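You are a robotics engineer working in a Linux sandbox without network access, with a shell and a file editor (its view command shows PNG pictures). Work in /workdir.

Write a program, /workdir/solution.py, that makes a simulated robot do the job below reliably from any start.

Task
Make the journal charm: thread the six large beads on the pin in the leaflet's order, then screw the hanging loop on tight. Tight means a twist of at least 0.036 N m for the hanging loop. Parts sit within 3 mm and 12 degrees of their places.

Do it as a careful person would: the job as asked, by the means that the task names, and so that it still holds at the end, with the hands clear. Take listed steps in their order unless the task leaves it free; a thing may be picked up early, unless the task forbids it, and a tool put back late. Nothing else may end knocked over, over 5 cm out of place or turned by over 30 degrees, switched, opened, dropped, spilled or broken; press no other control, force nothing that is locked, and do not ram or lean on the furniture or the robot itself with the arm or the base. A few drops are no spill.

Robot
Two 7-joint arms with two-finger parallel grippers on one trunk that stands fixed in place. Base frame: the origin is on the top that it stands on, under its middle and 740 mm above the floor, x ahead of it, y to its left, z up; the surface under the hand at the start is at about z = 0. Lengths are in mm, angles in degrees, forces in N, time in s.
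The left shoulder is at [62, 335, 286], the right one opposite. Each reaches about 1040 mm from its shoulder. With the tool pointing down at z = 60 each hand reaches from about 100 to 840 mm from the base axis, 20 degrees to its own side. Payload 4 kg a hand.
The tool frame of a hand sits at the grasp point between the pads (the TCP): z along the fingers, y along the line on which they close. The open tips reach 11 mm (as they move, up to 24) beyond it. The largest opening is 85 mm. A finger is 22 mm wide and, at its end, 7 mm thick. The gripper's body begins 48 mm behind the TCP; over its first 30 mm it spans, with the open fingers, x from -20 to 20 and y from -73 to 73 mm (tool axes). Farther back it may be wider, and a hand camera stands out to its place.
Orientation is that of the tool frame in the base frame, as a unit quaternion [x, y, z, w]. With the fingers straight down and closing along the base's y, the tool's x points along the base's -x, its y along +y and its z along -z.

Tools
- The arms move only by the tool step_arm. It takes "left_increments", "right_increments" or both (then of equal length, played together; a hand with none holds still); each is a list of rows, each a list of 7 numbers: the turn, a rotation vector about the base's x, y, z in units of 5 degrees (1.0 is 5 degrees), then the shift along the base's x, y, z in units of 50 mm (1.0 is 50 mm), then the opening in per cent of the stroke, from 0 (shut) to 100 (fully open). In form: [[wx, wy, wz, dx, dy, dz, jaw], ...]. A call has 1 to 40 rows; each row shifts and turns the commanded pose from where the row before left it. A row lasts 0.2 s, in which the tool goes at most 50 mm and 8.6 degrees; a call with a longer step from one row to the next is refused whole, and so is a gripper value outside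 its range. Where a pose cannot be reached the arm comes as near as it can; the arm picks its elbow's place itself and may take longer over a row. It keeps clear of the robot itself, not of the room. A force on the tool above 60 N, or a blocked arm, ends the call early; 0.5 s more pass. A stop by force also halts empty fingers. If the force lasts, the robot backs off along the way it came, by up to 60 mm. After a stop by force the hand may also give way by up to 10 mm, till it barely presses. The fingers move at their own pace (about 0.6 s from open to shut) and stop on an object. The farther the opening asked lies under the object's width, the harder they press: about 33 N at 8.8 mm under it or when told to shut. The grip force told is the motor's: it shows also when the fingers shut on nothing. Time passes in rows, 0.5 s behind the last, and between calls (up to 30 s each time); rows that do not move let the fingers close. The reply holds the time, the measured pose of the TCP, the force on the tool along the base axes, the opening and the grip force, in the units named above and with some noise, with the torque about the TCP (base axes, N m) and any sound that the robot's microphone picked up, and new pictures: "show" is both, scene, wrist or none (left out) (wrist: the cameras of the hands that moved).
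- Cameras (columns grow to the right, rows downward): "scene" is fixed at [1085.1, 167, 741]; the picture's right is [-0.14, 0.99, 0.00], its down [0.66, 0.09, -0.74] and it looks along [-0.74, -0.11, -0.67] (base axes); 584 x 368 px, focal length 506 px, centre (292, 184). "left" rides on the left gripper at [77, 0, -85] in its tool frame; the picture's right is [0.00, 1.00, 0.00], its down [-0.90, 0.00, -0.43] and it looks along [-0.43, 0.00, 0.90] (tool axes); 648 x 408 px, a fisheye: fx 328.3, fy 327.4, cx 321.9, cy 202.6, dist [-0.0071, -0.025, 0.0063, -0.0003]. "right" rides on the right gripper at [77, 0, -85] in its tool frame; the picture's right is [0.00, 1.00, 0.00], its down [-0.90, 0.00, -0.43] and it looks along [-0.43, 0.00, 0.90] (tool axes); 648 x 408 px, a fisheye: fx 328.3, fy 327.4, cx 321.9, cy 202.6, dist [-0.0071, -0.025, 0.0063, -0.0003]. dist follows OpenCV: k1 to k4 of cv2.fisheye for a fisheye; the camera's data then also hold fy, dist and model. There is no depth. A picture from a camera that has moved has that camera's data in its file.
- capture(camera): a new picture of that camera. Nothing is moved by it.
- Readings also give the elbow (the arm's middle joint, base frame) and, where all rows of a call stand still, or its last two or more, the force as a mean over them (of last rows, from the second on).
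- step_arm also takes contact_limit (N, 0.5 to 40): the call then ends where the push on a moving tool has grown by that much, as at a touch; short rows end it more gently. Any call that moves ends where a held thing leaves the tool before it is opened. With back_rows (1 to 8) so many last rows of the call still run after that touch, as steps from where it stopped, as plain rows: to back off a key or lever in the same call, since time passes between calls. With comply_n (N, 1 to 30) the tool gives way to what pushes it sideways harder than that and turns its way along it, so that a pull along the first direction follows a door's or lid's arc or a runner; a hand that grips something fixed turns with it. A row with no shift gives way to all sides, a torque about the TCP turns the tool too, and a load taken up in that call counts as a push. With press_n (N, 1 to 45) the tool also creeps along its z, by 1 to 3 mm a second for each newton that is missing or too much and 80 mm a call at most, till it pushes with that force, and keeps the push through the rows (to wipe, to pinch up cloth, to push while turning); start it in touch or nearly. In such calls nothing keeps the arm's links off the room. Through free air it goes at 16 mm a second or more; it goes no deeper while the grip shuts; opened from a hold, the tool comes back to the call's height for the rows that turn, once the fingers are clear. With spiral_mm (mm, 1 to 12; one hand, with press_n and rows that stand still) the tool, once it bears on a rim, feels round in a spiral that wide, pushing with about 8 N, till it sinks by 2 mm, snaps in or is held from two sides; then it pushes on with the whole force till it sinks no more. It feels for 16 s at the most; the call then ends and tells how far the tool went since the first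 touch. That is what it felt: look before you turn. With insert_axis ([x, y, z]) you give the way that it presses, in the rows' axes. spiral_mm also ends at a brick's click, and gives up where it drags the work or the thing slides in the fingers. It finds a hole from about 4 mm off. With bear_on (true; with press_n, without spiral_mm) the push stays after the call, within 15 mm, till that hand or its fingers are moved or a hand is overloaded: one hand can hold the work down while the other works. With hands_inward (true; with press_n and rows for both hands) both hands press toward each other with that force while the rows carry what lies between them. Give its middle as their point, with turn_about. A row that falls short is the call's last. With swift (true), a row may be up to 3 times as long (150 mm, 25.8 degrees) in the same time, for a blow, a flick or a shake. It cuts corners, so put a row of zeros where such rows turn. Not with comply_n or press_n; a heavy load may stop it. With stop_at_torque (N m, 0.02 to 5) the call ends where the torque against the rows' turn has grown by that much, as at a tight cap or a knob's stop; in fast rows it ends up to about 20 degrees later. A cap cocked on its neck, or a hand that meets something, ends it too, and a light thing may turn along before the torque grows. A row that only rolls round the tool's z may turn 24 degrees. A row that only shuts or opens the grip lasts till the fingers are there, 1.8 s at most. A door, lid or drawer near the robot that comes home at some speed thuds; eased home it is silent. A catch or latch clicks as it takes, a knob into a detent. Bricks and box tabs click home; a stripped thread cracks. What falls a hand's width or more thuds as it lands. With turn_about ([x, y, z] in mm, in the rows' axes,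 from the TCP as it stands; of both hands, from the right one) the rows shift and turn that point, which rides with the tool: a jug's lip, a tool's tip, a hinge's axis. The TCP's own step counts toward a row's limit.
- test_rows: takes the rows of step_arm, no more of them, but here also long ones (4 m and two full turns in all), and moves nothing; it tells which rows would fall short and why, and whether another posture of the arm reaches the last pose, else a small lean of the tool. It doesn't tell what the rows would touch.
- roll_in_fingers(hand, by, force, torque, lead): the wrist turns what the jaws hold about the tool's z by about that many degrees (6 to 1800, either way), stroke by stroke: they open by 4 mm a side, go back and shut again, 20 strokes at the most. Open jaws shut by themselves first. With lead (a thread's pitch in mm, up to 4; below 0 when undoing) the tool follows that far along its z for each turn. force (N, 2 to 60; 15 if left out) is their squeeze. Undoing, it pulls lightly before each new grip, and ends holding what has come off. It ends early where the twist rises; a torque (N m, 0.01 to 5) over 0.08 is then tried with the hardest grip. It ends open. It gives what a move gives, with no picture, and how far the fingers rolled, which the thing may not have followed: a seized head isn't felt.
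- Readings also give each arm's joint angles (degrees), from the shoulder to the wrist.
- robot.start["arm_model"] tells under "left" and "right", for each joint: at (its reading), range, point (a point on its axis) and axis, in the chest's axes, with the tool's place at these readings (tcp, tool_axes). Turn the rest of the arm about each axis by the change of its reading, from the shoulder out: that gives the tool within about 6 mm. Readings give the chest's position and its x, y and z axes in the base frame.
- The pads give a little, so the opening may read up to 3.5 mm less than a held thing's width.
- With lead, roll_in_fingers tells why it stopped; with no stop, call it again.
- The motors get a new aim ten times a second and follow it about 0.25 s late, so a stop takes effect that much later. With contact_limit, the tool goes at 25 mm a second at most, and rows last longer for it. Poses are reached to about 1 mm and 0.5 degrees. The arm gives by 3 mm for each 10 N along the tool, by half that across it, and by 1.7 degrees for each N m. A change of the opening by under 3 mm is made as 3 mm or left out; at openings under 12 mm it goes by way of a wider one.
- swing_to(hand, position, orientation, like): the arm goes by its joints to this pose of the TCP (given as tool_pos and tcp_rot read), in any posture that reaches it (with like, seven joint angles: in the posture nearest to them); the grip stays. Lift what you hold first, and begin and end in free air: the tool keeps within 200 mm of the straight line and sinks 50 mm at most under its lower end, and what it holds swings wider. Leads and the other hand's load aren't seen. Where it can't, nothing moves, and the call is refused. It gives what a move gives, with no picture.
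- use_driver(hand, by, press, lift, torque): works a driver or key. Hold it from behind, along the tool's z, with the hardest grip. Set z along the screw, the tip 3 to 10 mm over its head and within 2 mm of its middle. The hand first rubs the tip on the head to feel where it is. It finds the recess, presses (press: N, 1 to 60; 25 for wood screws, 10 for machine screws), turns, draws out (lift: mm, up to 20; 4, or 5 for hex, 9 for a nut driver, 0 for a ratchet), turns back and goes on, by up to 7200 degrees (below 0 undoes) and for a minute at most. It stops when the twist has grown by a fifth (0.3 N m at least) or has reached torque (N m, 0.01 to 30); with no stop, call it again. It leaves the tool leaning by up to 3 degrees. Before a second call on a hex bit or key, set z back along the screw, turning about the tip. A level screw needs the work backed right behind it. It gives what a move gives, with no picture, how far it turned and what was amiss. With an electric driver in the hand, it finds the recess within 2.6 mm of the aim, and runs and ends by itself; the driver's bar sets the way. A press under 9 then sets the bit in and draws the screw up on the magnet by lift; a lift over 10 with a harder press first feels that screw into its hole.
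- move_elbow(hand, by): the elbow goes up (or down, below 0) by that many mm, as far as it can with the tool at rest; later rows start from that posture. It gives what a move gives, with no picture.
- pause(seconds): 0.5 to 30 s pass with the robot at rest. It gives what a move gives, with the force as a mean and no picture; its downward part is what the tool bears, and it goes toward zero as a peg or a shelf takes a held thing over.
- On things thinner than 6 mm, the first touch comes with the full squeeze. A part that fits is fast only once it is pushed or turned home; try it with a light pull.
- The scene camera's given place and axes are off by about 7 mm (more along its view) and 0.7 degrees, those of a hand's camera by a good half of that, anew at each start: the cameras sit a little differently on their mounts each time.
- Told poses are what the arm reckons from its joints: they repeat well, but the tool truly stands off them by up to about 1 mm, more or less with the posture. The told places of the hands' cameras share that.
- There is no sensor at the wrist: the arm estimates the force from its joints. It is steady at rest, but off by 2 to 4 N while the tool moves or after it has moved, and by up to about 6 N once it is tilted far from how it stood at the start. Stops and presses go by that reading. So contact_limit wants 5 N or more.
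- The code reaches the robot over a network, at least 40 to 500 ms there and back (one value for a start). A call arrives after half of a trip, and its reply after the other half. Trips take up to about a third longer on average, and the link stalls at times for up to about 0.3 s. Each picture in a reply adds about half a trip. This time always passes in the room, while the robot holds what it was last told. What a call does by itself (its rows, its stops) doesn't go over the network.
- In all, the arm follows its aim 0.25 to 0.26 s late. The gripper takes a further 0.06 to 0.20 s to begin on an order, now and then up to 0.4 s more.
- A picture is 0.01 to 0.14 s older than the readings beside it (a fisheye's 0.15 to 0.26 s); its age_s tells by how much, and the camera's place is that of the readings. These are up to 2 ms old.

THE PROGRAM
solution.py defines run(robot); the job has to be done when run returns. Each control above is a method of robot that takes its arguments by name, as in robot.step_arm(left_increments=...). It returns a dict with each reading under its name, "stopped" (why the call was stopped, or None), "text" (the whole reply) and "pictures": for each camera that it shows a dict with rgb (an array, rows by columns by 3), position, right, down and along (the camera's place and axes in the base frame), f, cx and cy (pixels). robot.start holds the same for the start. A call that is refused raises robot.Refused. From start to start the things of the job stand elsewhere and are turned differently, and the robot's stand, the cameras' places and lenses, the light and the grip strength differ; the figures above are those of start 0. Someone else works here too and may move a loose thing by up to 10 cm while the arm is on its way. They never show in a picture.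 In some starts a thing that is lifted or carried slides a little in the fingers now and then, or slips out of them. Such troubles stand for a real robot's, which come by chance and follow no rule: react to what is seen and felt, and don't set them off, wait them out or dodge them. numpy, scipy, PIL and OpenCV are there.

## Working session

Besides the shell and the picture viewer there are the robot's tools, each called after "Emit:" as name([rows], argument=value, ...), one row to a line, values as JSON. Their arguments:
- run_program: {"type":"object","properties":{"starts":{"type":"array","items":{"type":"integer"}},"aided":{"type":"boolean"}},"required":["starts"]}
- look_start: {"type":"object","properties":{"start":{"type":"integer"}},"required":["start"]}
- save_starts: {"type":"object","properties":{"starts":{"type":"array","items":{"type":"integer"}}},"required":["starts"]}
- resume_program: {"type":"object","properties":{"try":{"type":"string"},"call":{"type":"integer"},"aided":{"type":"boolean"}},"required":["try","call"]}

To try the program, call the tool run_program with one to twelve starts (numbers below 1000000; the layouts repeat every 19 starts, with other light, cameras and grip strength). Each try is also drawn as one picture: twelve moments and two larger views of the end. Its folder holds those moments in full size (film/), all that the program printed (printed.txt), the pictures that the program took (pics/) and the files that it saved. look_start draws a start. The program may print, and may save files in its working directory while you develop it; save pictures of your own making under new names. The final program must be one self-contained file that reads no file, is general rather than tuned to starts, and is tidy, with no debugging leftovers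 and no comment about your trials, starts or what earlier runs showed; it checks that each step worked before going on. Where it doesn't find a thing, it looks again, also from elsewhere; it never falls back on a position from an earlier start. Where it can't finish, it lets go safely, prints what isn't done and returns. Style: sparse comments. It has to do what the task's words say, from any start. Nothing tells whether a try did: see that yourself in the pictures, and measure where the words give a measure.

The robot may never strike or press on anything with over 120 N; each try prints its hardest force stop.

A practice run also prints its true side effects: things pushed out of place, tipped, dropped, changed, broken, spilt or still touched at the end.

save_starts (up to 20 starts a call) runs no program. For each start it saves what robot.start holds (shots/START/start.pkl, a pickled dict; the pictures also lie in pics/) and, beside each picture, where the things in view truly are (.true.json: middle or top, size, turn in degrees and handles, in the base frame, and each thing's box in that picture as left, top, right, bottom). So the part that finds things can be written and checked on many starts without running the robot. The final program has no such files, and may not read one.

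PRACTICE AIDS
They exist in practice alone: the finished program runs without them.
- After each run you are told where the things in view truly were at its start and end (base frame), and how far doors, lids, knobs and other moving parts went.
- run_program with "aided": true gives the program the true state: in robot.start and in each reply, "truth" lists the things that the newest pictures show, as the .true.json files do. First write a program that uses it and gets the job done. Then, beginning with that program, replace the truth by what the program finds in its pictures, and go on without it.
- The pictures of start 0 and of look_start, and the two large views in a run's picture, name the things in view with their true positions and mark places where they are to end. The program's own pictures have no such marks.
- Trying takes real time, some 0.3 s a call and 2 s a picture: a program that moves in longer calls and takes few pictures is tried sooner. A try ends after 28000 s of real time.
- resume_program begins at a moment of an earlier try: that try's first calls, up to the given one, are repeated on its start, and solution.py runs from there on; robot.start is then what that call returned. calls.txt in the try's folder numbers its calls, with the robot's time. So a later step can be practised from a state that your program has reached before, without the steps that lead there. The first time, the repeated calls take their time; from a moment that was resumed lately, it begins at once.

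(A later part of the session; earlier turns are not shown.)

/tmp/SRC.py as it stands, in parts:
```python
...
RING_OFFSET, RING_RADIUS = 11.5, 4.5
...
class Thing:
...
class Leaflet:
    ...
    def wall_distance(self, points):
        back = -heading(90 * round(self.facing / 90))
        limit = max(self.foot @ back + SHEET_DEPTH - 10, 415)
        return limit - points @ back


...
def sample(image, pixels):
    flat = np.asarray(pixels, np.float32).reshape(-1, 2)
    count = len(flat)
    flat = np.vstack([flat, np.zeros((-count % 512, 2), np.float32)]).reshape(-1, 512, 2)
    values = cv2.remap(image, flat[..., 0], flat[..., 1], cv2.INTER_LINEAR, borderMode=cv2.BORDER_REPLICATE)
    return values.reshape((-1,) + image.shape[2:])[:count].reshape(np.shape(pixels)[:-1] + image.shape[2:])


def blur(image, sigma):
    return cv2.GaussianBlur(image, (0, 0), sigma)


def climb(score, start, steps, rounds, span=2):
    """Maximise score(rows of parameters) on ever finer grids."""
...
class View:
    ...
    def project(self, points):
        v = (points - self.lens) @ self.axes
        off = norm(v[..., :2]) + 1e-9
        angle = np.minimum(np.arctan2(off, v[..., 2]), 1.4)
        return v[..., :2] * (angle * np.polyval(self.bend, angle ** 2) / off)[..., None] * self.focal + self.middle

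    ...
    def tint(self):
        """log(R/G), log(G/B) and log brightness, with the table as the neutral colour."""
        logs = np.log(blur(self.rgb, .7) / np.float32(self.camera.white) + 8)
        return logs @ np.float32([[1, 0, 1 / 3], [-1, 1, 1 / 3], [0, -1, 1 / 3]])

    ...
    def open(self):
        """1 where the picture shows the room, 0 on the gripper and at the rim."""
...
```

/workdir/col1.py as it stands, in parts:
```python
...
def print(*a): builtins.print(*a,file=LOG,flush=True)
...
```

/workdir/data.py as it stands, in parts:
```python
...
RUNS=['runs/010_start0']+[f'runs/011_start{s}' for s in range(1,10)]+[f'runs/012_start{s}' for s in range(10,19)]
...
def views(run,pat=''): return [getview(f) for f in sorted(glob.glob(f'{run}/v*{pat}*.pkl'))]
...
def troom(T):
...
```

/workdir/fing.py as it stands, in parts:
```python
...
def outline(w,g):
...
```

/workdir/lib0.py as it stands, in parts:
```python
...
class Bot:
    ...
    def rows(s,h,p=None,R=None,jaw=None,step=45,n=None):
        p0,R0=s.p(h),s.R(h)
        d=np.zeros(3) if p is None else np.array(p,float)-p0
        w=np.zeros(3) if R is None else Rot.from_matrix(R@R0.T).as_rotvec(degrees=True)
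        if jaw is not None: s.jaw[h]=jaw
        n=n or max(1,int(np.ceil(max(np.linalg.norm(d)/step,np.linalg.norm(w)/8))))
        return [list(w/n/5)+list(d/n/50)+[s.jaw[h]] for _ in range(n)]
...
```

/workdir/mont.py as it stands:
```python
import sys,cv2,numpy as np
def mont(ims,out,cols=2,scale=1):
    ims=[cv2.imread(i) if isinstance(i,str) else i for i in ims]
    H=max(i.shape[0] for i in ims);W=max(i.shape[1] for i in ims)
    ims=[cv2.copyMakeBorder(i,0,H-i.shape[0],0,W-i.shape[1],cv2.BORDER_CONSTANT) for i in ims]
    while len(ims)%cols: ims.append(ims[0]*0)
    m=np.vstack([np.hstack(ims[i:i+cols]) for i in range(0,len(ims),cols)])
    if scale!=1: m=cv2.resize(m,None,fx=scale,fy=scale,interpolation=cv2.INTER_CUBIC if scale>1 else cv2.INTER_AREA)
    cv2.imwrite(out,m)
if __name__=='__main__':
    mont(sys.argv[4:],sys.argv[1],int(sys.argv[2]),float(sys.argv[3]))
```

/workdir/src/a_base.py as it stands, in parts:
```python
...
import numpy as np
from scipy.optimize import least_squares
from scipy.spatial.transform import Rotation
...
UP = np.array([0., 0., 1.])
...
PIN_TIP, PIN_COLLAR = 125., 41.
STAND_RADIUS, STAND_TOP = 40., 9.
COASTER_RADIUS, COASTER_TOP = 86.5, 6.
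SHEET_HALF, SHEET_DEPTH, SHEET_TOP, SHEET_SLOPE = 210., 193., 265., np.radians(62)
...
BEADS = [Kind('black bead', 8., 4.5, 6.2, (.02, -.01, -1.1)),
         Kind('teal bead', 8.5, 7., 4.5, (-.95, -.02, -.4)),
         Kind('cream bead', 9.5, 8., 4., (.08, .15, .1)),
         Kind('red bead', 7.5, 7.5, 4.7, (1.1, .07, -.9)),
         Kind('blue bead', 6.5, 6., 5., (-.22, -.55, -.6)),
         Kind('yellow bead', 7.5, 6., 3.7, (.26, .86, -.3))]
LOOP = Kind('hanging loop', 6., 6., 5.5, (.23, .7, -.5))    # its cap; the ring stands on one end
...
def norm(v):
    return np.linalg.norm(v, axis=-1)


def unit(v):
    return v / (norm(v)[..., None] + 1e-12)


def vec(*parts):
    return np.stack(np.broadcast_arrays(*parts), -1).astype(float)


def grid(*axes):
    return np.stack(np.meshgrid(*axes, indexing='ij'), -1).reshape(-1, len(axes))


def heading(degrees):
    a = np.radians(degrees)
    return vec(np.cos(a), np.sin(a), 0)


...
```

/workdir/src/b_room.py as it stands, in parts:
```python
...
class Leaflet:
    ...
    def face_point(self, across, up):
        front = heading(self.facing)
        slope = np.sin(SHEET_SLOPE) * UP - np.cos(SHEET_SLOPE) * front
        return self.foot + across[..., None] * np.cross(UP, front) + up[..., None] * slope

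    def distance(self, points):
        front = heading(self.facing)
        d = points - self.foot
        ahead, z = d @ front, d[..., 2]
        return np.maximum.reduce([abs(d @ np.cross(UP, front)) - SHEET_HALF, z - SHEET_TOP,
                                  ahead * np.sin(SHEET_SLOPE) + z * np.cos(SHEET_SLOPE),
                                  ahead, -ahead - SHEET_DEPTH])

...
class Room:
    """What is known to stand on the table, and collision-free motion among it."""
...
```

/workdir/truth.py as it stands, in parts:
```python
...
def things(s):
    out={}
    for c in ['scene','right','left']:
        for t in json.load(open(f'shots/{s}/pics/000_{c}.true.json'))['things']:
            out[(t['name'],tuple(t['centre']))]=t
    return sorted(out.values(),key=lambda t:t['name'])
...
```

View /tmp/a.png

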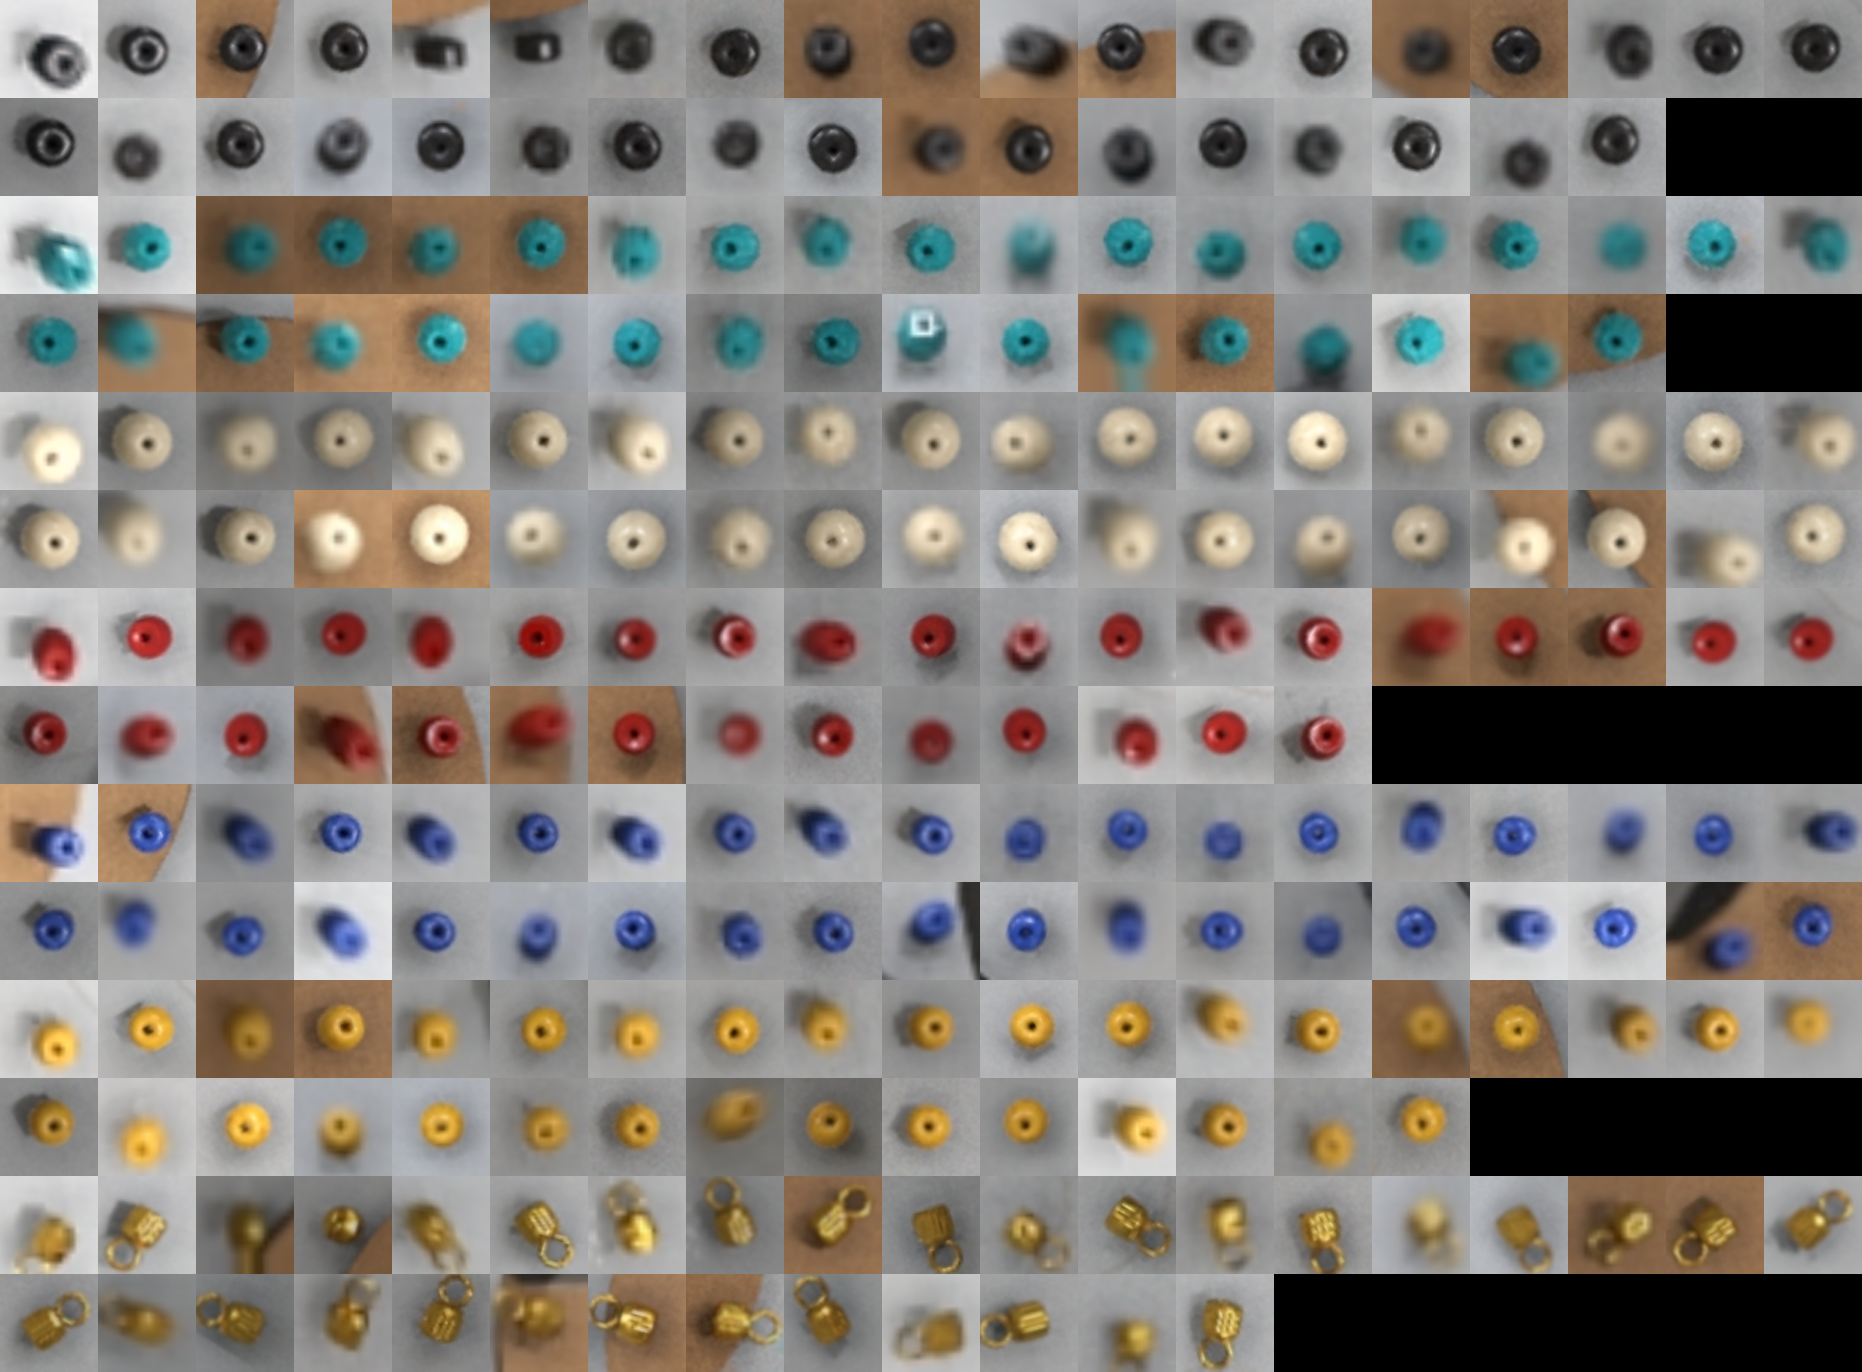

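```bash
cd /workdir && cat > src/d_see.py <<'E'
# ---------------------------------------------------------------- finding things

WEIGHTS = np.float32([1, 1, .35])
CORK = np.float32([.26, .31, -.36])
GOLD_DISC = (161., 68.)
STEP_ICONS = np.array([(-54, 262), (26, 262), (106, 262), (186, 262), (-134, 129), (-54, 129)], float)


def circle(count):
    return heading(np.arange(count) * 360 / count)


def band(inner, outer, step):
    """A filter that averages over a ring, or over a disc if `inner` is below 0."""
    span = np.arange(-int(outer / step) - 1, int(outer / step) + 2) * step
    r = np.hypot(span, span[:, None])
    kernel = np.clip((outer - r) / step + .5, 0, 1) * np.clip((r - inner) / step + .5, 0, 1)
    return np.float32(kernel / kernel.sum())


def background(tint, size):
    coded = np.clip(tint * [100, 100, 50] + [128.5, 128.5, -50], 0, 255).astype(np.uint8)
    return np.float32((cv2.medianBlur(coded, size) - [128, 128, -50]) / [100, 100, 50])


def likeness(tint, ground, kind):
    """How far each colour has gone from that of the ground toward the kind's: about 0 to 1."""
    cork = np.clip(ground[..., :1] / CORK[0], 0, 1)
    wanted = (np.float32(kind.tint) - cork * CORK) * WEIGHTS
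    change, size = (tint - ground) * WEIGHTS, norm(wanted)
    along = (change * wanted).sum(-1) / size
    aside = np.maximum((change ** 2).sum(-1) - along ** 2, 0)
    part = np.clip(along / size, 0, None)
    return np.minimum(1.4 * part, 1) * np.exp(-aside / 2 / (.05 + .25 * size * np.minimum(part, 1)) ** 2) \
        * np.clip(3.2 - part, 0, 1)


class Chart:
    """Views laid onto a level plane."""

    def __init__(self, views, room, middle, reach, step, height):
        self.step = step
        x, y = (c + np.arange(-reach, reach + step, step) for c in middle[:2])
        self.points = vec(x[:, None], y, height)
        self.layers = []
        for view in views:
            mask = view.open.copy()
            if room.leaflet is not None:
                view.blank(mask, room.leaflet.outline())
            if room.pin is not None:
                base = np.r_[room.pin, 0]
                view.blank(mask, np.vstack([base + (STAND_RADIUS + 2) * circle(24) + z * UP for z in (0, STAND_TOP)]))
                view.blank(mask, np.vstack([base + 13 * circle(12) + z * UP for z in (10, PIN_TIP + 5)]))
            pixels = view.project(self.points)
            sight = view.lens - self.points
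            weight = sample(mask, pixels) * np.clip(unit(sight)[..., 2] - .45, 0, None) * (300 / norm(sight)) ** 2
            self.layers.append((sample(view.tint, pixels), np.float32(weight)))

    def fuse(self, scores, margin):
        """The weighted mean of one score map a view; views count where they see `margin` all round."""
        kernel = np.uint8(band(-9, margin, self.step) > 0)
        weights = [cv2.erode(weight, kernel) for _, weight in self.layers]
        return sum(s * w for s, w in zip(scores, weights)) / (sum(weights) + .004)

    def peaks(self, score, least, spacing, count):
        score, found = score.copy(), []
        while len(found) < count and score.max() > least:
            at = np.unravel_index(score.argmax(), score.shape)
            found.append((score[at], self.points[at]))
            score[norm(self.points - self.points[at]) < spacing] = 0
        return found

    def discs(self, feature, radius, least, count):
        """Places where the feature is high within the radius and low just outside it."""
        def mean(kernel):
            return cv2.filter2D(total, -1, kernel) / (cv2.filter2D(seen, -1, kernel) + .01)

        seen = sum(weight for _, weight in self.layers)
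        total = sum(feature(tint) * weight for tint, weight in self.layers) / (seen + 1e-6) * (seen > 0)
        seen = np.float32(seen > 0)
        score = mean(band(.7 * radius, radius, self.step)) - mean(band(radius, 1.25 * radius, self.step))
        score *= cv2.filter2D(seen, -1, band(0, radius, self.step)) > .4
        return [point for _, point in self.peaks(score, least, 1.5 * radius, count)]

    def parts(self, kinds):
        """For each kind, the likely places as (score, point), the best first."""
        grounds = [background(tint, int(22 / self.step) * 2 + 1) for tint, _ in self.layers]
        found = {}
        for kind in kinds:
            kernel = band(-9, kind.radius, self.step)
            around = band(kind.radius + 3, kind.radius + 7, self.step)
            maps = [likeness(tint, ground, kind) for (tint, _), ground in zip(self.layers, grounds)]
            scores = [cv2.filter2D(m, -1, kernel) - cv2.filter2D(m, -1, around) for m in maps]
            found[kind] = self.peaks(self.fuse(scores, kind.radius), .15, 14, 4)
        return found


def sheet_match(views, poses):
    """How well the print shows for rows of foot x, foot y and facing."""
    cells = -160 + 80 * np.arange(5.)
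    inked = np.vstack([STEP_ICONS, grid(cells - 31, [262]), grid(cells[:3] - 31, [129]), grid(cells[1:], [210]),
                       grid(cells[:2], [77]), grid([80], np.arange(25, 120, 15)), GOLD_DISC + 29 * circle(8)[:, :2]])
    blank = np.vstack([grid(cells[:4] - 22, (30, 90)), grid(cells[:4] + 22, (30, 90)), grid(cells - 22, (170, 225)),
                       grid(cells + 22, (170, 225)), grid([130, 192], (20, 115)), grid([-203, 204], (20, 140, 280))])
    sheet = Leaflet(vec(poses[:, :1], poses[:, 1:2], 0), poses[:, 2:])
    total = count = 0
    for view in views:
        means = []
        for spots in (blank, inked):
            pixels = view.project(sheet.face_point(*spots.T))
            seen, light = sample(view.open, pixels), sample(view.tint, pixels)[..., 2]
            mean = (seen * light).sum(1) / (seen.sum(1) + 1e-6)
            means.append((mean, (seen * abs(light - mean[:, None])).sum(1) / (seen.sum(1) + 1e-6), seen.sum(1)))
        (paper, spread, a), (ink, _, b) = means
        total, count = total + (paper - ink - 2 * spread) * np.minimum(a, b), count + np.minimum(a, b)
    return total / (count + 8)


def fit_leaflet(views, pose):
    pose, match = climb(lambda poses: sheet_match(views, poses), pose, (3, 3, 1.2), 3, 3)
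    return Leaflet(np.r_[pose[:2], 0], pose[2]) if match > .2 else None


def find_leaflet(views, room):
    """The picture of the gold cap anchors the sheet; the rest of the print tells how it is turned."""
    chart = Chart(views, room, (400, 0), 520, 5, GOLD_DISC[1] * np.sin(SHEET_SLOPE))
    gold = chart.fuse([blur(tint[..., 1], 2.2) for tint, _ in chart.layers], 10)
    facings = np.arange(0, 360, 2.)
    for _, point in chart.peaks(gold, .45, 80, 3):
        feet = point - Leaflet(np.zeros(3), facings).face_point(*np.array(GOLD_DISC))
        poses = np.c_[feet[:, :2], facings]
        leaflet = fit_leaflet(views, poses[sheet_match(views, poses).argmax()])
        if leaflet:
            return leaflet


def read_order(view, leaflet):
    """The beads as the icons of the steps show them, or None if they can't be told."""
    leaflet = fit_leaflet([view], np.r_[leaflet.foot[:2], leaflet.facing])
    if leaflet is None:
        return None

    def colours(offsets):
        spots = STEP_ICONS[:, None] + offsets
        return np.median(sample(view.tint, view.project(leaflet.face_point(spots[..., 0], spots[..., 1]))), 1)

    icons = colours(grid((-4, 0, 4), (-4, 0, 4))) - colours(grid((-6, 0, 6), (-24, -32)))
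    misfit = norm((icons[:, None] - [kind.tint for kind in BEADS]) * WEIGHTS)
    steps, chosen = linear_sum_assignment(misfit ** 2)
    return [BEADS[i] for i in chosen] if misfit[steps, chosen].max() < .6 else None


def find_stand(views, room):
    def dark(tint):
        level = cv2.resize(background(tint[::4, ::4], 25), tint.shape[1::-1])[..., 2]
        return np.clip((level - tint[..., 2]) / .5, 0, 1) * (norm(tint[..., :2]) < .25)

    found = Chart(views, room, (400, 0), 400, 2, STAND_TOP).discs(dark, STAND_RADIUS, .45, 1)
    return found[0][:2] if found else None


def find_coasters(views, room):
    def cork(tint):
        return np.exp(-(norm(tint[..., :2] - CORK[:2]) / .2) ** 2)

    return [p[:2] for p in Chart(views, room, (400, 0), 480, 2, COASTER_TOP).discs(cork, COASTER_RADIUS, .35, 4)]
E
python - <<'E'
s=open('/workdir/src/b_room.py').read()
s=s.replace('''    def distance(self, points):
        front = heading(self.facing)
        d = points''','''    def outline(self):
        across = np.linspace(-1, 1, 9) * (SHEET_HALF + 6)
        face = self.face_point(*grid(across, np.linspace(-8, 305, 5)).T)
        return np.vstack([face, face * [1, 1, 0]])

    def distance(self, points):
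        front = heading(self.facing)
        d = points''')
open('/workdir/src/b_room.py','w').write(s)
s=open('/workdir/src/a_base.py').read()
s=s.replace('from scipy.optimize import least_squares','from scipy.optimize import linear_sum_assignment')
open('/workdir/src/a_base.py','w').write(s)
E
cat > tsurv.py <<'E'
from data import *
for i,run in enumerate(RUNS):
    V=views(run,'survey'); lv=views(run,'leaflet')[0]; T=troom(lv.truth); r=Room(); t=time.time()
    r.leaflet=find_leaflet(V,r)
    if r.leaflet is None: print(i,'NO LEAFLET'); r.leaflet=T.leaflet
    m=sheet_match(V,np.r_[r.leaflet.foot[:2],r.leaflet.facing][None])
    o=read_order(lv,r.leaflet)
    r.pin=find_stand(V,r)
    if r.pin is None: print('NO PIN'); r.pin=T.pin
    r.coasters=find_coasters(V,r)
    print(i,'leaf',(r.leaflet.foot-T.leaflet.foot)[:2],round((r.leaflet.facing-T.leaflet.facing+180)%360-180,1),m,o==BEADS,'pin',r.pin-T.pin,'co',len(r.coasters),[round(min(norm(c-d) for d in T.coasters),1) for c in r.coasters],round(time.time()-t,1))
    P=Chart(V,r,(400,0),440,2,9).parts(BEADS+[LOOP])
    def nm(p):
        d={k.name[:3]:norm(t.centre[:2]-p[:2]) for k,t in T.things.items()}; d.update({'dec%d'%j:norm(c[:2]-p[:2]) for j,c in enumerate(T.clutter)})
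        k=min(d,key=d.get); return '%s%.0f'%(k[:3],d[k]) if d[k]<15 else '?(%d,%d)'%tuple(p[:2])
    print('    ',' | '.join(k.name[:3]+': '+' '.join('%.2f %s'%(s,nm(p)) for s,p in P[k][:3]) for k in P),round(time.time()-t,1))
E
python tsurv.py
```

```text
0 leaf [2.04 3.27] 0.5 [0.67] True pin [2. 1.] co 3 [np.float64(3.2), np.float64(1.4), np.float64(467.1)] 1.3
     bla: 0.74 bla1 0.22 ?(2,-82) 0.22 ?(2,-2) | tea: 0.38 tea2 0.26 dec2 | cre: 0.75 cre2 0.19 yel5 0.16 han15 | red: 0.66 red3 0.32 dec4 | blu: 0.61 blu1 | yel: 0.66 yel4 0.48 han4 0.16 ?(400,168) | han: 0.66 yel4 0.66 han4 0.21 ?(398,168) 3.5
1 leaf [0.22 2.42] -0.8 [0.74] True pin [0. 1.] co 3 [np.float64(0.0), np.float64(1.4), np.float64(448.2)] 1.2
     bla: 0.57 bla2 0.28 ?(14,46) 0.23 ?(10,-18) | tea: 0.70 tea1 0.30 dec2 | cre: 0.80 cre1 0.26 ?(396,-382) | red: 0.72 red1 0.40 dec1 | blu: 0.73 blu1 | yel: 0.79 yel2 0.53 han1 | han: 0.72 han1 0.57 yel2 0.19 ?(710,104) 3.3
2 leaf [-0.19  0.86] -0.9 [0.76] True pin [ 0. -1.] co 3 [np.float64(3.0), np.float64(1.0), np.float64(463.9)] 1.1
     bla: 0.68 bla1 0.32 ?(12,52) 0.24 ?(8,10) | tea: 0.66 tea1 0.27 dec1 | cre: 0.77 cre1 0.27 han10 0.20 yel1 | red: 0.77 red2 0.35 dec2 | blu: 0.74 blu2 | yel: 0.76 yel1 0.55 han1 0.16 cre3 | han: 0.72 yel1 0.70 han1 0.17 cre5 3.2
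3 leaf [ 1.5  -4.08] 0.3 [0.74] True pin [ 0. -1.] co 3 [np.float64(1.4), np.float64(1.0), np.float64(425.3)] 1.2
     bla: 0.61 bla2 0.27 ?(16,46) 0.20 ?(16,32) | tea: 0.69 tea1 0.24 dec1 | cre: 0.76 cre1 0.21 yel2 0.17 han13 | red: 0.74 red2 0.33 dec3 | blu: 0.73 blu1 | yel: 0.78 yel0 0.60 han1 0.16 cre1 | han: 0.75 yel0 0.71 han2 0.16 cre3 3.0
4 leaf [-2.21 -1.46] -0.4 [0.69] True pin [-2. -1.] co 3 [np.float64(1.4), np.float64(3.6), np.float64(499.2)] 0.8
     bla: 0.71 bla2 0.19 ?(-10,4) 0.19 ?(18,50) | tea: 0.65 tea1 0.27 dec0 | cre: 0.76 cre1 0.21 yel2 | red: 0.60 red1 0.26 dec1 | blu: 0.70 blu2 | yel: 0.73 yel3 0.50 han2 | han: 0.75 yel3 0.66 han2 0.22 han13 2.3
5 leaf [0.89 1.87] -0.3 [0.65] True pin [1. 2.] co 2 [np.float64(2.2), np.float64(1.4)] 1.0
     bla: 0.61 bla4 0.45 ?(8,6) 0.37 ?(10,48) | tea: 0.47 tea3 0.23 dec2 | cre: 0.71 cre1 0.29 yel11 0.21 ?(698,240) | red: 0.63 red0 0.22 dec4 | blu: 0.77 blu0 0.19 bla4 | yel: 0.69 yel5 0.46 han2 0.15 cre1 | han: 0.73 yel5 0.67 han2 0.16 cre3 2.8
6 leaf [3.15 2.1 ] 0.0 [0.7] True pin [1. 0.] co 2 [np.float64(1.4), np.float64(0.0)] 1.0
     bla: 0.46 bla6 0.35 ?(784,-354) 0.35 ?(784,-372) | tea: 0.55 tea1 0.26 dec3 | cre: 0.66 cre2 0.19 yel1 0.16 han12 | red: 0.46 red2 0.30 dec1 | blu: 0.64 blu1 | yel: 0.67 yel2 0.49 han1 | han: 0.70 yel2 0.60 han1 0.15 cre4 2.6
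7 leaf [ 3.36 -2.42] 0.4 [0.73] True pin [ 0. -1.] co 3 [np.float64(1.4), np.float64(1.4), np.float64(505.2)] 0.8
     bla: 0.68 bla1 0.29 ?(16,46) 0.21 ?(0,-80) | tea: 0.66 tea2 0.28 dec0 | cre: 0.75 cre1 0.22 yel2 0.19 ?(-2,440) | red: 0.63 red2 0.36 dec1 | blu: 0.72 blu1 | yel: 0.66 yel1 0.58 han2 | han: 0.71 yel1 0.66 han2 2.8
8 leaf [2.83 1.25] 0.3 [0.62] True pin [3. 2.] co 2 [np.float64(1.0), np.float64(2.2)] 1.0
     bla: 0.59 ?(4,2) 0.56 bla0 0.52 ?(10,-64) | tea: 0.62 tea2 0.26 dec1 | cre: 0.71 cre1 0.32 ?(628,316) 0.30 ?(624,8) | red: 0.48 red3 0.35 dec1 | blu: 0.60 blu1 | yel: 0.75 yel1 0.45 han1 | han: 0.64 yel1 0.53 han1 2.6
9 leaf [-0.63  0.45] 0.6 [0.71] True pin [-2.  1.] co 3 [np.float64(3.2), np.float64(1.4), np.float64(544.9)] 0.9
     bla: 0.72 bla4 0.21 ?(2,-76) 0.19 ?(-10,4) | tea: 0.67 tea3 0.29 dec1 | cre: 0.77 cre5 0.20 yel5 0.17 ?(8,440) | red: 0.53 red5 0.24 dec5 | blu: 0.59 blu3 | yel: 0.64 yel3 0.40 han1 0.15 cre2 | han: 0.70 yel3 0.49 han1 0.16 cre1 2.4
10 leaf [-3.03  1.17] -0.5 [0.65] True pin [-2. -1.] co 3 [np.float64(1.4), np.float64(1.0), np.float64(500.2)] 0.9
     bla: 0.58 bla2 0.23 ?(-6,-76) 0.20 ?(-40,-364) | tea: 0.59 tea1 0.25 dec3 | cre: 0.64 cre1 0.19 yel2 | red: 0.52 red1 0.26 dec1 | blu: 0.60 blu1 | yel: 0.63 yel2 0.39 han2 | han: 0.65 yel2 0.55 han2 2.5
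11 leaf [ 4.02 -1.14] -0.4 [0.68] True pin [ 0. -1.] co 3 [np.float64(3.2), np.float64(0.0), np.float64(473.2)] 0.8
     bla: 0.56 bla3 0.53 ?(0,2) 0.51 ?(4,50) | tea: 0.56 tea1 0.27 dec0 | cre: 0.64 cre1 0.24 ?(0,440) 0.18 han10 | red: 0.60 red3 0.38 dec3 | blu: 0.61 blu3 | yel: 0.64 yel4 0.55 han3 | han: 0.75 han3 0.60 yel4 2.4
12 leaf [3.52 0.42] 0.1 [0.55] True pin [3. 0.] co 2 [np.float64(1.4), np.float64(1.4)] 0.8
     bla: 0.76 bla2 0.37 ?(14,48) 0.33 ?(732,-318) | tea: 0.70 tea1 0.28 dec0 0.15 ?(634,-424) | cre: 0.77 cre1 0.29 ?(620,214) 0.25 yel1 | red: 0.67 red1 0.37 dec1 | blu: 0.66 blu1 0.15 ?(-10,10) | yel: 0.68 yel1 0.58 han1 0.15 cre3 | han: 0.78 yel1 0.71 han1 0.17 cre5 2.4
13 leaf [0.97 2.04] -0.5 [0.77] True pin [0. 1.] co 2 [np.float64(1.4), np.float64(2.2)] 0.9
     bla: 0.73 bla2 0.32 ?(18,46) 0.26 ?(-8,-18) | tea: 0.70 tea3 0.29 dec2 | cre: 0.78 cre2 0.25 ?(2,440) 0.17 yel4 | red: 0.47 red6 0.31 dec4 | blu: 0.79 blu2 | yel: 0.77 yel2 0.64 han2 | han: 0.78 han2 0.78 yel2 0.19 red14 2.6
14 leaf [1.94 0.86] 0.3 [0.56] True pin [ 3. -2.] co 2 [np.float64(1.4), np.float64(1.0)] 0.8
     bla: 0.78 bla1 0.46 ?(614,24) 0.40 ?(14,2) | tea: 0.42 tea2 0.29 dec2 | cre: 0.73 cre1 0.29 ?(604,346) 0.29 ?(248,102) | red: 0.56 red3 0.33 dec2 | blu: 0.76 blu2 | yel: 0.73 yel2 0.33 han1 | han: 0.69 yel2 0.41 han1 0.18 ?(232,268) 2.4
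15 leaf [-1.3 -0.6] -0.2 [0.71] True pin [-2. -1.] co 3 [np.float64(1.0), np.float64(1.4), np.float64(460.4)] 0.9
     bla: 0.56 bla1 0.21 ?(10,-18) 0.21 ?(-2,-76) | tea: 0.67 tea1 0.26 ?(370,64) | cre: 0.79 cre0 0.33 han13 0.21 yel2 | red: 0.65 red1 0.28 dec2 | blu: 0.73 blu2 | yel: 0.74 yel1 0.34 han1 | han: 0.82 yel1 0.47 han2 2.5
16 leaf [3.29 2.43] 0.7 [0.7] True pin [1. 0.] co 2 [np.float64(1.4), np.float64(1.4)] 0.8
     bla: 0.66 bla3 0.36 ?(782,-386) 0.35 ?(782,-438) | tea: 0.60 tea1 0.27 dec0 | cre: 0.61 cre2 0.21 yel4 0.18 han9 | red: 0.60 red0 0.30 dec1 | blu: 0.64 blu1 | yel: 0.64 yel2 0.54 han2 | han: 0.72 yel1 0.69 han2 0.16 cre4 2.4
17 leaf [3.75 2.74] -0.2 [0.69] True pin [0. 1.] co 3 [np.float64(1.4), np.float64(1.0), np.float64(544.3)] 0.8
     bla: 0.67 bla2 0.26 ?(12,10) 0.24 ?(14,42) | tea: 0.67 tea2 0.30 dec1 | cre: 0.69 cre1 0.23 yel2 0.18 ?(10,440) | red: 0.69 red1 0.30 dec3 | blu: 0.69 blu1 | yel: 0.72 yel1 0.51 han3 | han: 0.78 yel1 0.73 han3 2.4
18 leaf [ 1.97 -1.71] 0.4 [0.68] True pin [4. 3.] co 2 [np.float64(3.2), np.float64(0.0)] 0.9
     bla: 0.49 bla2 0.31 ?(6,4) 0.27 ?(8,46) | tea: 0.57 tea1 0.29 dec1 | cre: 0.62 cre1 | red: 0.55 red5 0.29 dec3 | blu: 0.71 blu2 | yel: 0.46 yel4 0.38 han0 | han: 0.43 yel4 0.39 han5 2.9
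```

```bash
cd /workdir && python - <<'E'
s=open('/workdir/src/d_see.py').read()
s=s.replace('''            if room.leaflet is not None:
                view.blank(mask, room.leaflet.outline())
''','''            view.blank(mask, np.vstack([[-25, 0, z] + 85 * circle(12) for z in (0, 135)]))
            if room.leaflet is not None:
                view.blank(mask, room.leaflet.outline())
''')
s=s.replace('''            self.layers.append(''','''            if room.leaflet is not None:
                weight *= room.leaflet.wall_distance(self.points) > 40
            self.layers.append(''')
s=s.replace("COASTER_RADIUS, .35, 4)","COASTER_RADIUS, .55, 4)")
s+='''

# ---------------------------------------------------------------- measuring

def extent(kind, cosines):
    """How far a thing reaches from its centre in directions with these cosines to its axis."""
    h = np.linspace(0, 1, 5)
    r = np.sqrt(kind.radius ** 2 - (kind.radius ** 2 - kind.end ** 2) * h ** 2)
    c = np.linspace(0, 1, 65)[:, None]
    return np.interp(abs(cosines), c[:, 0], (c * h * kind.half + np.sqrt(1 - c ** 2) * r).max(1))


def square_to(axes):
    first = unit(np.cross(axes, [.28, .96, .013]))
    return first, np.cross(axes, first)


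def spread_axes(limit, step):
    """Directions up to `limit` degrees from upright."""
    rings = [(t, max(1, round(360 * np.sin(np.radians(t)) / step))) for t in np.arange(0, limit + 1, step)]
    return np.vstack([np.cos(np.radians(t)) * UP + np.sin(np.radians(t)) * circle(n) for t, n in rings])


class Patch:
    """The surroundings of a point as one view shows them, square to the line of sight."""
    STEP, HALF = .4, 70
    RAYS = circle(32)[:, :2]

    def __init__(self, view, point):
        self.lens, self.far = view.lens, norm(point - view.lens)
        self.sight = unit(point - self.lens)
        self.plane = np.array(square_to(self.sight))
        span = np.arange(-self.HALF, self.HALF + 1) * self.STEP
        pixels = view.project(point + vec(span, span[:, None]) @ self.plane)
        self.tint = sample(view.tint, pixels)
        self.open = blur(sample(view.open, pixels), 1) ** 4
        dy, dx = np.gradient(blur(self.tint * WEIGHTS, .7), self.STEP, axis=(0, 1))
        self.edges = np.dstack([(dx * dx).sum(2), 2 * (dx * dy).sum(2), (dy * dy).sum(2), self.open])
        self.light = np.ascontiguousarray(self.tint[..., 2])
        self.brass = np.clip((self.tint - background(self.tint, 61))[..., 1] / .25, 0, 1)

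    def pixel(self, points):
        d = points - self.lens
        return d @ self.plane.T * (self.far / self.STEP / (d @ self.sight))[..., None] + self.HALF

    def outline(self, kind, centres, axes):
        """The strength of the picture's edges along the silhouette."""
        reach = extent(kind, axes @ (self.RAYS @ self.plane).T)
        sides = (np.arange(32)[:, None] + np.arange(-5, 6)) % 32
        radii = reach[..., sides] / np.cos(np.arange(-5, 6) * np.pi / 16)
        nx, ny = np.moveaxis(self.RAYS[sides[np.arange(32), radii.argmin(-1)]], -1, 0)
        scale = self.far / self.STEP / ((centres - self.lens) @ self.sight)
        pixels = self.pixel(centres)[..., None, :] + (scale[..., None] * radii.min(-1))[..., None] * self.RAYS
        xx, xy, yy, seen = np.moveaxis(sample(self.edges, pixels), -1, 0)
        strength = np.log1p(np.sqrt(np.maximum(xx * nx * nx + xy * nx * ny + yy * ny * ny, 0)) / .04)
        return (strength * seen).sum(-1) / (seen.sum(-1) + 2)

    def hole(self, kind, centres, axes):
        """How much darker the near end's hole is than the face round it."""
        facing = -axes @ self.sight
        ends = centres + (kind.half * np.sign(facing))[..., None] * axes
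        rim = 3 * circle(8)[:, :2] @ np.stack(square_to(axes), -2)
        around = np.sort(sample(self.light, self.pixel(ends[..., None, :] + rim)), -1)[..., :4].mean(-1)
        middle = self.pixel(ends)
        shown = np.clip((abs(facing) - .2) / .25, 0, 1) * sample(self.open, middle)
        if kind is LOOP:
            shown = shown * (facing < 0)
        return np.tanh((around - sample(self.light, middle)) / .6) * shown

    def ring(self, centres, axes):
        """How much of the loop's ring shows beside its cap, at whatever roll fits best."""
        across = circle(8)[:4, :2] @ np.stack(square_to(axes), -2)
        along, aside = RING_RADIUS * circle(12)[:, :2].T
        offsets = (RING_OFFSET + along)[:, None] * axes[..., None, None, :] + aside[:, None] * across[..., None, :]
        flat = offsets @ self.plane.T
        beside = norm(flat) > extent(LOOP, (unit(flat) @ self.plane * axes[..., None, None, :]).sum(-1)) + .7
        pixels = self.pixel(centres[..., None, None, :] + offsets)
        return ((2 * sample(self.brass, pixels) - .8) * sample(self.open, pixels) * beside).mean(-1).max(-1)

    def mark(self, kind, centres, axes):
        """The evidence for the axis: a bead's hole, or the loop's ring."""
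        hole = self.hole(kind, centres, axes)
        return self.ring(centres, axes) + .3 * hole if kind is LOOP else hole

    def match(self, kind, centres, axes):
        return self.outline(kind, centres, axes) + .6 * self.mark(kind, centres, axes)


def measure(views, kind, point, floor):
    """Place and axis of a thing that lies near the point, and how plainly its axis shows."""
    def match(centres, axes):
        return sum(patch.match(kind, centres, axes) for patch in patches) / len(patches)

    def pose(rows):
        axes = unit(axis + rows[..., 3:] @ np.array(square_to(axis)))
        return rows[..., :3] + (floor + extent(kind, axes[..., 2]))[..., None] * UP, axes

    patches = [Patch(view, np.r_[point[:2], floor + kind.half]) for view in views]
    axes = spread_axes(100 if kind is LOOP else 90, 10)[:, None]
    places = point * [1, 1, 0] + grid(np.arange(-4, 4.1), np.arange(-4, 4.1), [0])
    scores = match(places + (floor + extent(kind, axes[..., 2]))[..., None] * UP, axes)
    scores[0] += .05
    a, p = np.unravel_index(scores.argmax(), scores.shape)
    axis = axes[a, 0]
    row = np.r_[places[p], 0, 0]
    for size in (1, .5):
        steps = size * np.array([.6, .6, 1. * (len(views) > 1), .1, .1])
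        row, fit = climb(lambda rows: match(*pose(rows)), row, steps, 3, 1)
    centre, axis = pose(row)
    return Thing(kind, centre, axis, floor), fit, [float(patch.mark(kind, centre, axis)) for patch in patches]
'''
open('/workdir/src/d_see.py','w').write(s)
E
cat > tclose.py <<'E'
from data import *
K=BEADS+[LOOP]
res={k:[] for k in K}
for i,run in enumerate(RUNS):
    AV=views(run)
    for j,v in enumerate(AV):
        if not v.tag.endswith('hover') or not AV[j+1].tag.endswith('side'): continue
        k=[k for k in K if k.name.startswith(v.tag.split('_')[0])][0]
        r=troom(AV[j+1].truth)
        if k not in r.things: continue
        tr=r.things[k]; V=[v,AV[j+1]]
        if norm(troom(v.truth).things[k].centre-tr.centre)>2: continue
        t=time.time()
        P=Chart(V,r,tr.centre,50,1,tr.floor+k.half).parts([k])[k]
        if not P or norm(P[0][1][:2]-tr.centre[:2])>14: print(i,k.name,'MISS',P,tr.centre); continue
        th,fit,mk=measure(V,k,P[0][1],tr.floor); t=time.time()-t
        if k is LOOP and th.axis@tr.axis<0: tr=Thing(k,tr.centre+11*tr.axis,-tr.axis,tr.floor)
        e=(th.centre-tr.centre); et=e@v.tool_axes; ang=np.degrees(np.arccos(min(1,abs(th.axis@tr.axis))))
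        res[k].append(np.r_[et,e[2],ang,P[0][0],fit,mk,t])
        if norm(e)>2.2 or ang>9: print(i,k.name,res[k][-1],tr.axis,th.axis)
for k in K:
    a=np.array(res[k]); print(k.name,len(a)); print('  mean',a.mean(0),'\n  std ',a.std(0),'\n  min ',a.min(0),'\n  max ',a.max(0))
E
python tclose.py
```

```text
0 black bead [ 0.16 -0.52  0.52 -0.52 11.2   0.75  2.13  0.95  0.84  0.26] [0. 0. 1.] [-0.06 -0.18  0.98]
2 black bead [ 0.43  0.51  0.42 -0.42  9.82  0.79  2.39  0.95  0.94  0.19] [0. 0. 1.] [-0.17  0.01  0.99]
2 hanging loop [ 0.06  0.04 -0.26  0.26  9.18  0.81  2.7   0.87  1.1   0.43] [0.83 0.56 0.  ] [ 0.81  0.57 -0.16]
3 black bead [-2.28  0.43  3.92 -3.91 69.72  0.72  1.37  0.06  0.25  0.21] [1.   0.05 0.  ] [-0.33 -0.27  0.9 ]
3 hanging loop [-1.37 -0.26  1.23 -1.23 12.35  0.78  2.57  0.87  1.15  0.46] [-0.94 -0.34  0.  ] [-0.91 -0.36 -0.21]
4 teal bead [-0.93  0.74  2.06 -2.06  3.2   0.83  2.5   0.97  0.87  0.2 ] [0. 0. 1.] [-0.01  0.05  1.  ]
4 red bead [-0.29  0.26  2.61 -2.61  1.6   0.78  2.36  0.92  0.65  0.2 ] [0. 0. 1.] [-0.02  0.02  1.  ]
4 hanging loop [-1.32 -0.17 -1.12  1.12 24.63  0.54  2.48  0.96  0.91  0.47] [-0.68  0.73  0.  ] [-0.61  0.68 -0.42]
5 red bead [-0.19 -0.11  2.21 -2.21  2.26  0.88  2.82  0.97  0.83  0.21] [0. 0. 1.] [-0.04 -0.    1.  ]
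5 hanging loop [ 0.27  0.42  0.42 -0.43  9.98  0.8   2.75  0.89  1.16  0.46] [0.94 0.34 0.  ] [ 0.92  0.36 -0.17]
6 teal bead [-0.25 -1.51  2.41 -2.4   5.75  0.83  2.52  0.95  0.9   0.18] [0. 0. 1.] [-0.1  -0.02  0.99]
7 hanging loop [ 0.87  1.05 -0.68  0.68 11.2   0.84  2.7   0.86  1.18  0.45] [0.98 0.21 0.  ] [ 0.95  0.23 -0.19]
9 hanging loop [-0.06 -0.26 -1.55  1.55 12.65  0.49  2.44  0.87  1.09  0.45] [ 0.68 -0.73  0.  ] [ 0.66 -0.72 -0.22]
10 hanging loop [-1.55  0.25  1.62 -1.62 10.6   0.89  2.55  0.85  1.    0.35] [-0.62  0.79  0.  ] [-0.59  0.78 -0.18]
11 black bead [ 0.68 -0.67  0.75 -0.75 11.44  0.8   2.31  0.97  0.95  0.16] [0. 0. 1.] [-0.2  -0.03  0.98]
11 red bead [-0.13 -0.44  2.44 -2.44  5.15  0.85  2.79  0.96  0.92  0.19] [0. 0. 1.] [-0.07 -0.06  1.  ]
11 hanging loop [-0.71  0.36  3.05 -2.29  4.37  0.88  2.43  0.7   0.39  0.51] [-0.56  0.83  0.  ] [-0.55  0.83 -0.08]
12 teal bead [-1.05 -0.47  2.6  -2.6   2.02  0.84  2.43  0.95  0.96  0.19] [0. 0. 1.] [-0.03 -0.02  1.  ]
13 black bead [ 0.05  0.72  0.67 -0.67  9.79  0.8   2.24  0.96  0.82  0.22] [0. 0. 1.] [-0.15 -0.07  0.99]
13 red bead [-0.43 -0.44  3.   -2.99  1.01  0.58  2.55  0.96  0.87  0.22] [0. 0. 1.] [-0.02 -0.01  1.  ]
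13 hanging loop [-0.22  0.25  1.66 -1.66 10.11  0.88  2.72  0.87  1.    0.57] [-0.92  0.39  0.  ] [-0.91  0.38 -0.18]
14 black bead [-0.42 -0.97  0.3  -0.31 10.77  0.87  2.34  0.96  0.96  0.23] [0. 0. 1.] [-0.16 -0.09  0.98]
16 black bead [ 0.67 -0.49  0.48 -0.48  9.47  0.87  2.32  0.94  0.95  0.21] [0. 0. 1.] [-0.14  0.08  0.99]
18 hanging loop [ 0.07 -0.02 -0.9   0.9  10.74  0.85  2.67  0.9   1.07  0.44] [ 0.98 -0.19  0.  ] [ 0.96 -0.19 -0.19]
black bead 20
  mean [ 0.14  0.25  0.66 -0.66 10.93  0.78  2.21  0.88  0.89  0.21] 
  std  [ 0.78  0.67  0.93  0.93 13.66  0.08  0.21  0.2   0.15  0.02] 
  min  [-2.28 -0.97 -0.69 -3.91  3.04  0.63  1.37  0.06  0.25  0.15] 
  max  [ 1.26  1.69  3.92  0.68 69.72  0.87  2.39  0.99  0.98  0.26]
teal bead 18
  mean [ 0.13 -0.04  1.32 -1.32  3.3   0.81  2.52  0.95  0.89  0.2 ] 
  std  [0.55 0.6  0.8  0.8  1.43 0.05 0.16 0.03 0.08 0.02] 
  min  [-1.05 -1.51 -0.31 -2.6   1.01  0.65  2.12  0.88  0.63  0.15] 
  max  [1.2  1.08 2.6  0.31 6.42 0.86 2.84 0.99 0.97 0.22]
cream bead 20
  mean [ 0.72  0.13 -0.39  0.39  3.07  0.81  1.75  0.87  0.95  0.19] 
  std  [0.5  0.61 0.63 0.63 1.34 0.06 0.11 0.09 0.03 0.02] 
  min  [-0.49 -1.15 -1.7  -0.87  1.01  0.69  1.59  0.72  0.87  0.15] 
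  max  [1.46 1.4  0.87 1.7  5.75 0.91 2.06 0.99 0.99 0.23]
red bead 20
  mean [-0.   -0.18  0.97 -0.97  4.66  0.82  2.68  0.89  0.83  0.19] 
  std  [0.58 0.37 1.04 1.04 2.41 0.08 0.12 0.09 0.1  0.03] 
  min  [-1.13 -0.82 -0.52 -2.99  1.01  0.58  2.36  0.61  0.65  0.15] 
  max  [1.44 0.5  3.   0.52 8.56 0.92 2.86 0.99 0.94 0.23]
blue bead 19
  mean [ 0.14  0.07 -0.01  0.01  4.32  0.87  2.63  0.92  0.93  0.19] 
  std  [0.67 0.55 0.49 0.49 2.37 0.02 0.15 0.07 0.05 0.02] 
  min  [-0.98 -1.   -1.2  -0.72  0.72  0.82  2.42  0.77  0.82  0.14] 
  max  [1.26 1.05 0.71 1.2  8.11 0.92 3.04 0.99 0.99 0.22]
yellow bead 19
  mean [ 0.2   0.22  1.03 -1.02  3.32  0.88  2.8   0.96  0.96  0.19] 
  std  [0.47 0.54 0.52 0.55 1.34 0.03 0.09 0.04 0.03 0.03] 
  min  [-0.67 -0.6   0.23 -2.06  0.    0.77  2.56  0.87  0.87  0.14] 
  max  [ 1.02  1.69  2.05 -0.23  5.44  0.91  2.92  0.99  0.99  0.22]
hanging loop 19
  mean [-0.13  0.03  0.4  -0.38  9.15  0.78  2.56  0.81  0.93  0.46] 
  std  [0.73 0.43 1.16 1.08 4.64 0.11 0.14 0.16 0.3  0.06] 
  min  [-1.55 -0.85 -1.55 -2.29  0.79  0.49  2.26  0.19  0.    0.35] 
  max  [ 0.87  1.05  3.05  1.55 24.63  0.9   2.75  0.96  1.19  0.57]
```

```bash
cd /workdir && cat >> data.py <<'E'
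def overlay(v,th,size=44,z=3.2,extra=None):
    p=Patch(v,th.centre); span=np.arange(-size,size+1/z,1/z)*.4
    im=sample(v.rgb/v.camera.white.astype('f4'),v.project(th.centre+vec(span,span[:,None])@p.plane))
    im=np.ascontiguousarray((255*np.clip(im/255,0,1)**.7)[...,::-1]).astype(np.uint8)
    def put(X,c):
        for q in np.atleast_2d((p.pixel(X)-p.HALF+size)*z): cv2.circle(im,(int(round(q[0])),int(round(q[1]))),1,c,-1)
    for t,col in((extra,(0,255,0)),(th,(0,0,255))):
        if t is None: continue
        k=t.kind; reach=extent(k,t.axis@(p.RAYS@p.plane).T); sides=(np.arange(32)[:,None]+np.arange(-5,6))%32
        r=(reach[sides]/np.cos(np.arange(-5,6)*np.pi/16)).min(-1); put(t.centre+(r[:,None]*p.RAYS)@p.plane,col)
        put(t.centre+k.half*np.sign(-t.axis@p.sight)*t.axis,col)
        if k is LOOP: put(t.centre+RING_OFFSET*t.axis,col)
    return im
def kind_of(v): return [k for k in BEADS+[LOOP] if k.name.startswith(v.tag.split('_')[0])][0]
E
cat > v6.py <<'E'
from data import *
ims=[]
for i,name in((3,'black'),(0,'black'),(4,'teal'),(13,'red'),(2,'blue'),(5,'cream'),(5,'yellow'),(4,'hanging'),(3,'hanging'),(11,'hanging'),(1,'hanging'),(9,'hanging')):
    V=[views(RUNS[i],name+t)[-1] for t in('_hover','_side','_pre')]; k=kind_of(V[0]); tr=troom(V[1].truth).things[k]
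    r=troom(V[1].truth); P=Chart(V[:2],r,tr.centre,50,1,tr.floor+k.half).parts([k])[k]
    th,fit,mk=measure(V[:2],k,P[0][1],tr.floor)
    ims+=[overlay(v,th) for v in V]
mont(ims,'/tmp/a.png',6)
E
python v6.py
```

```text
(no output)
```

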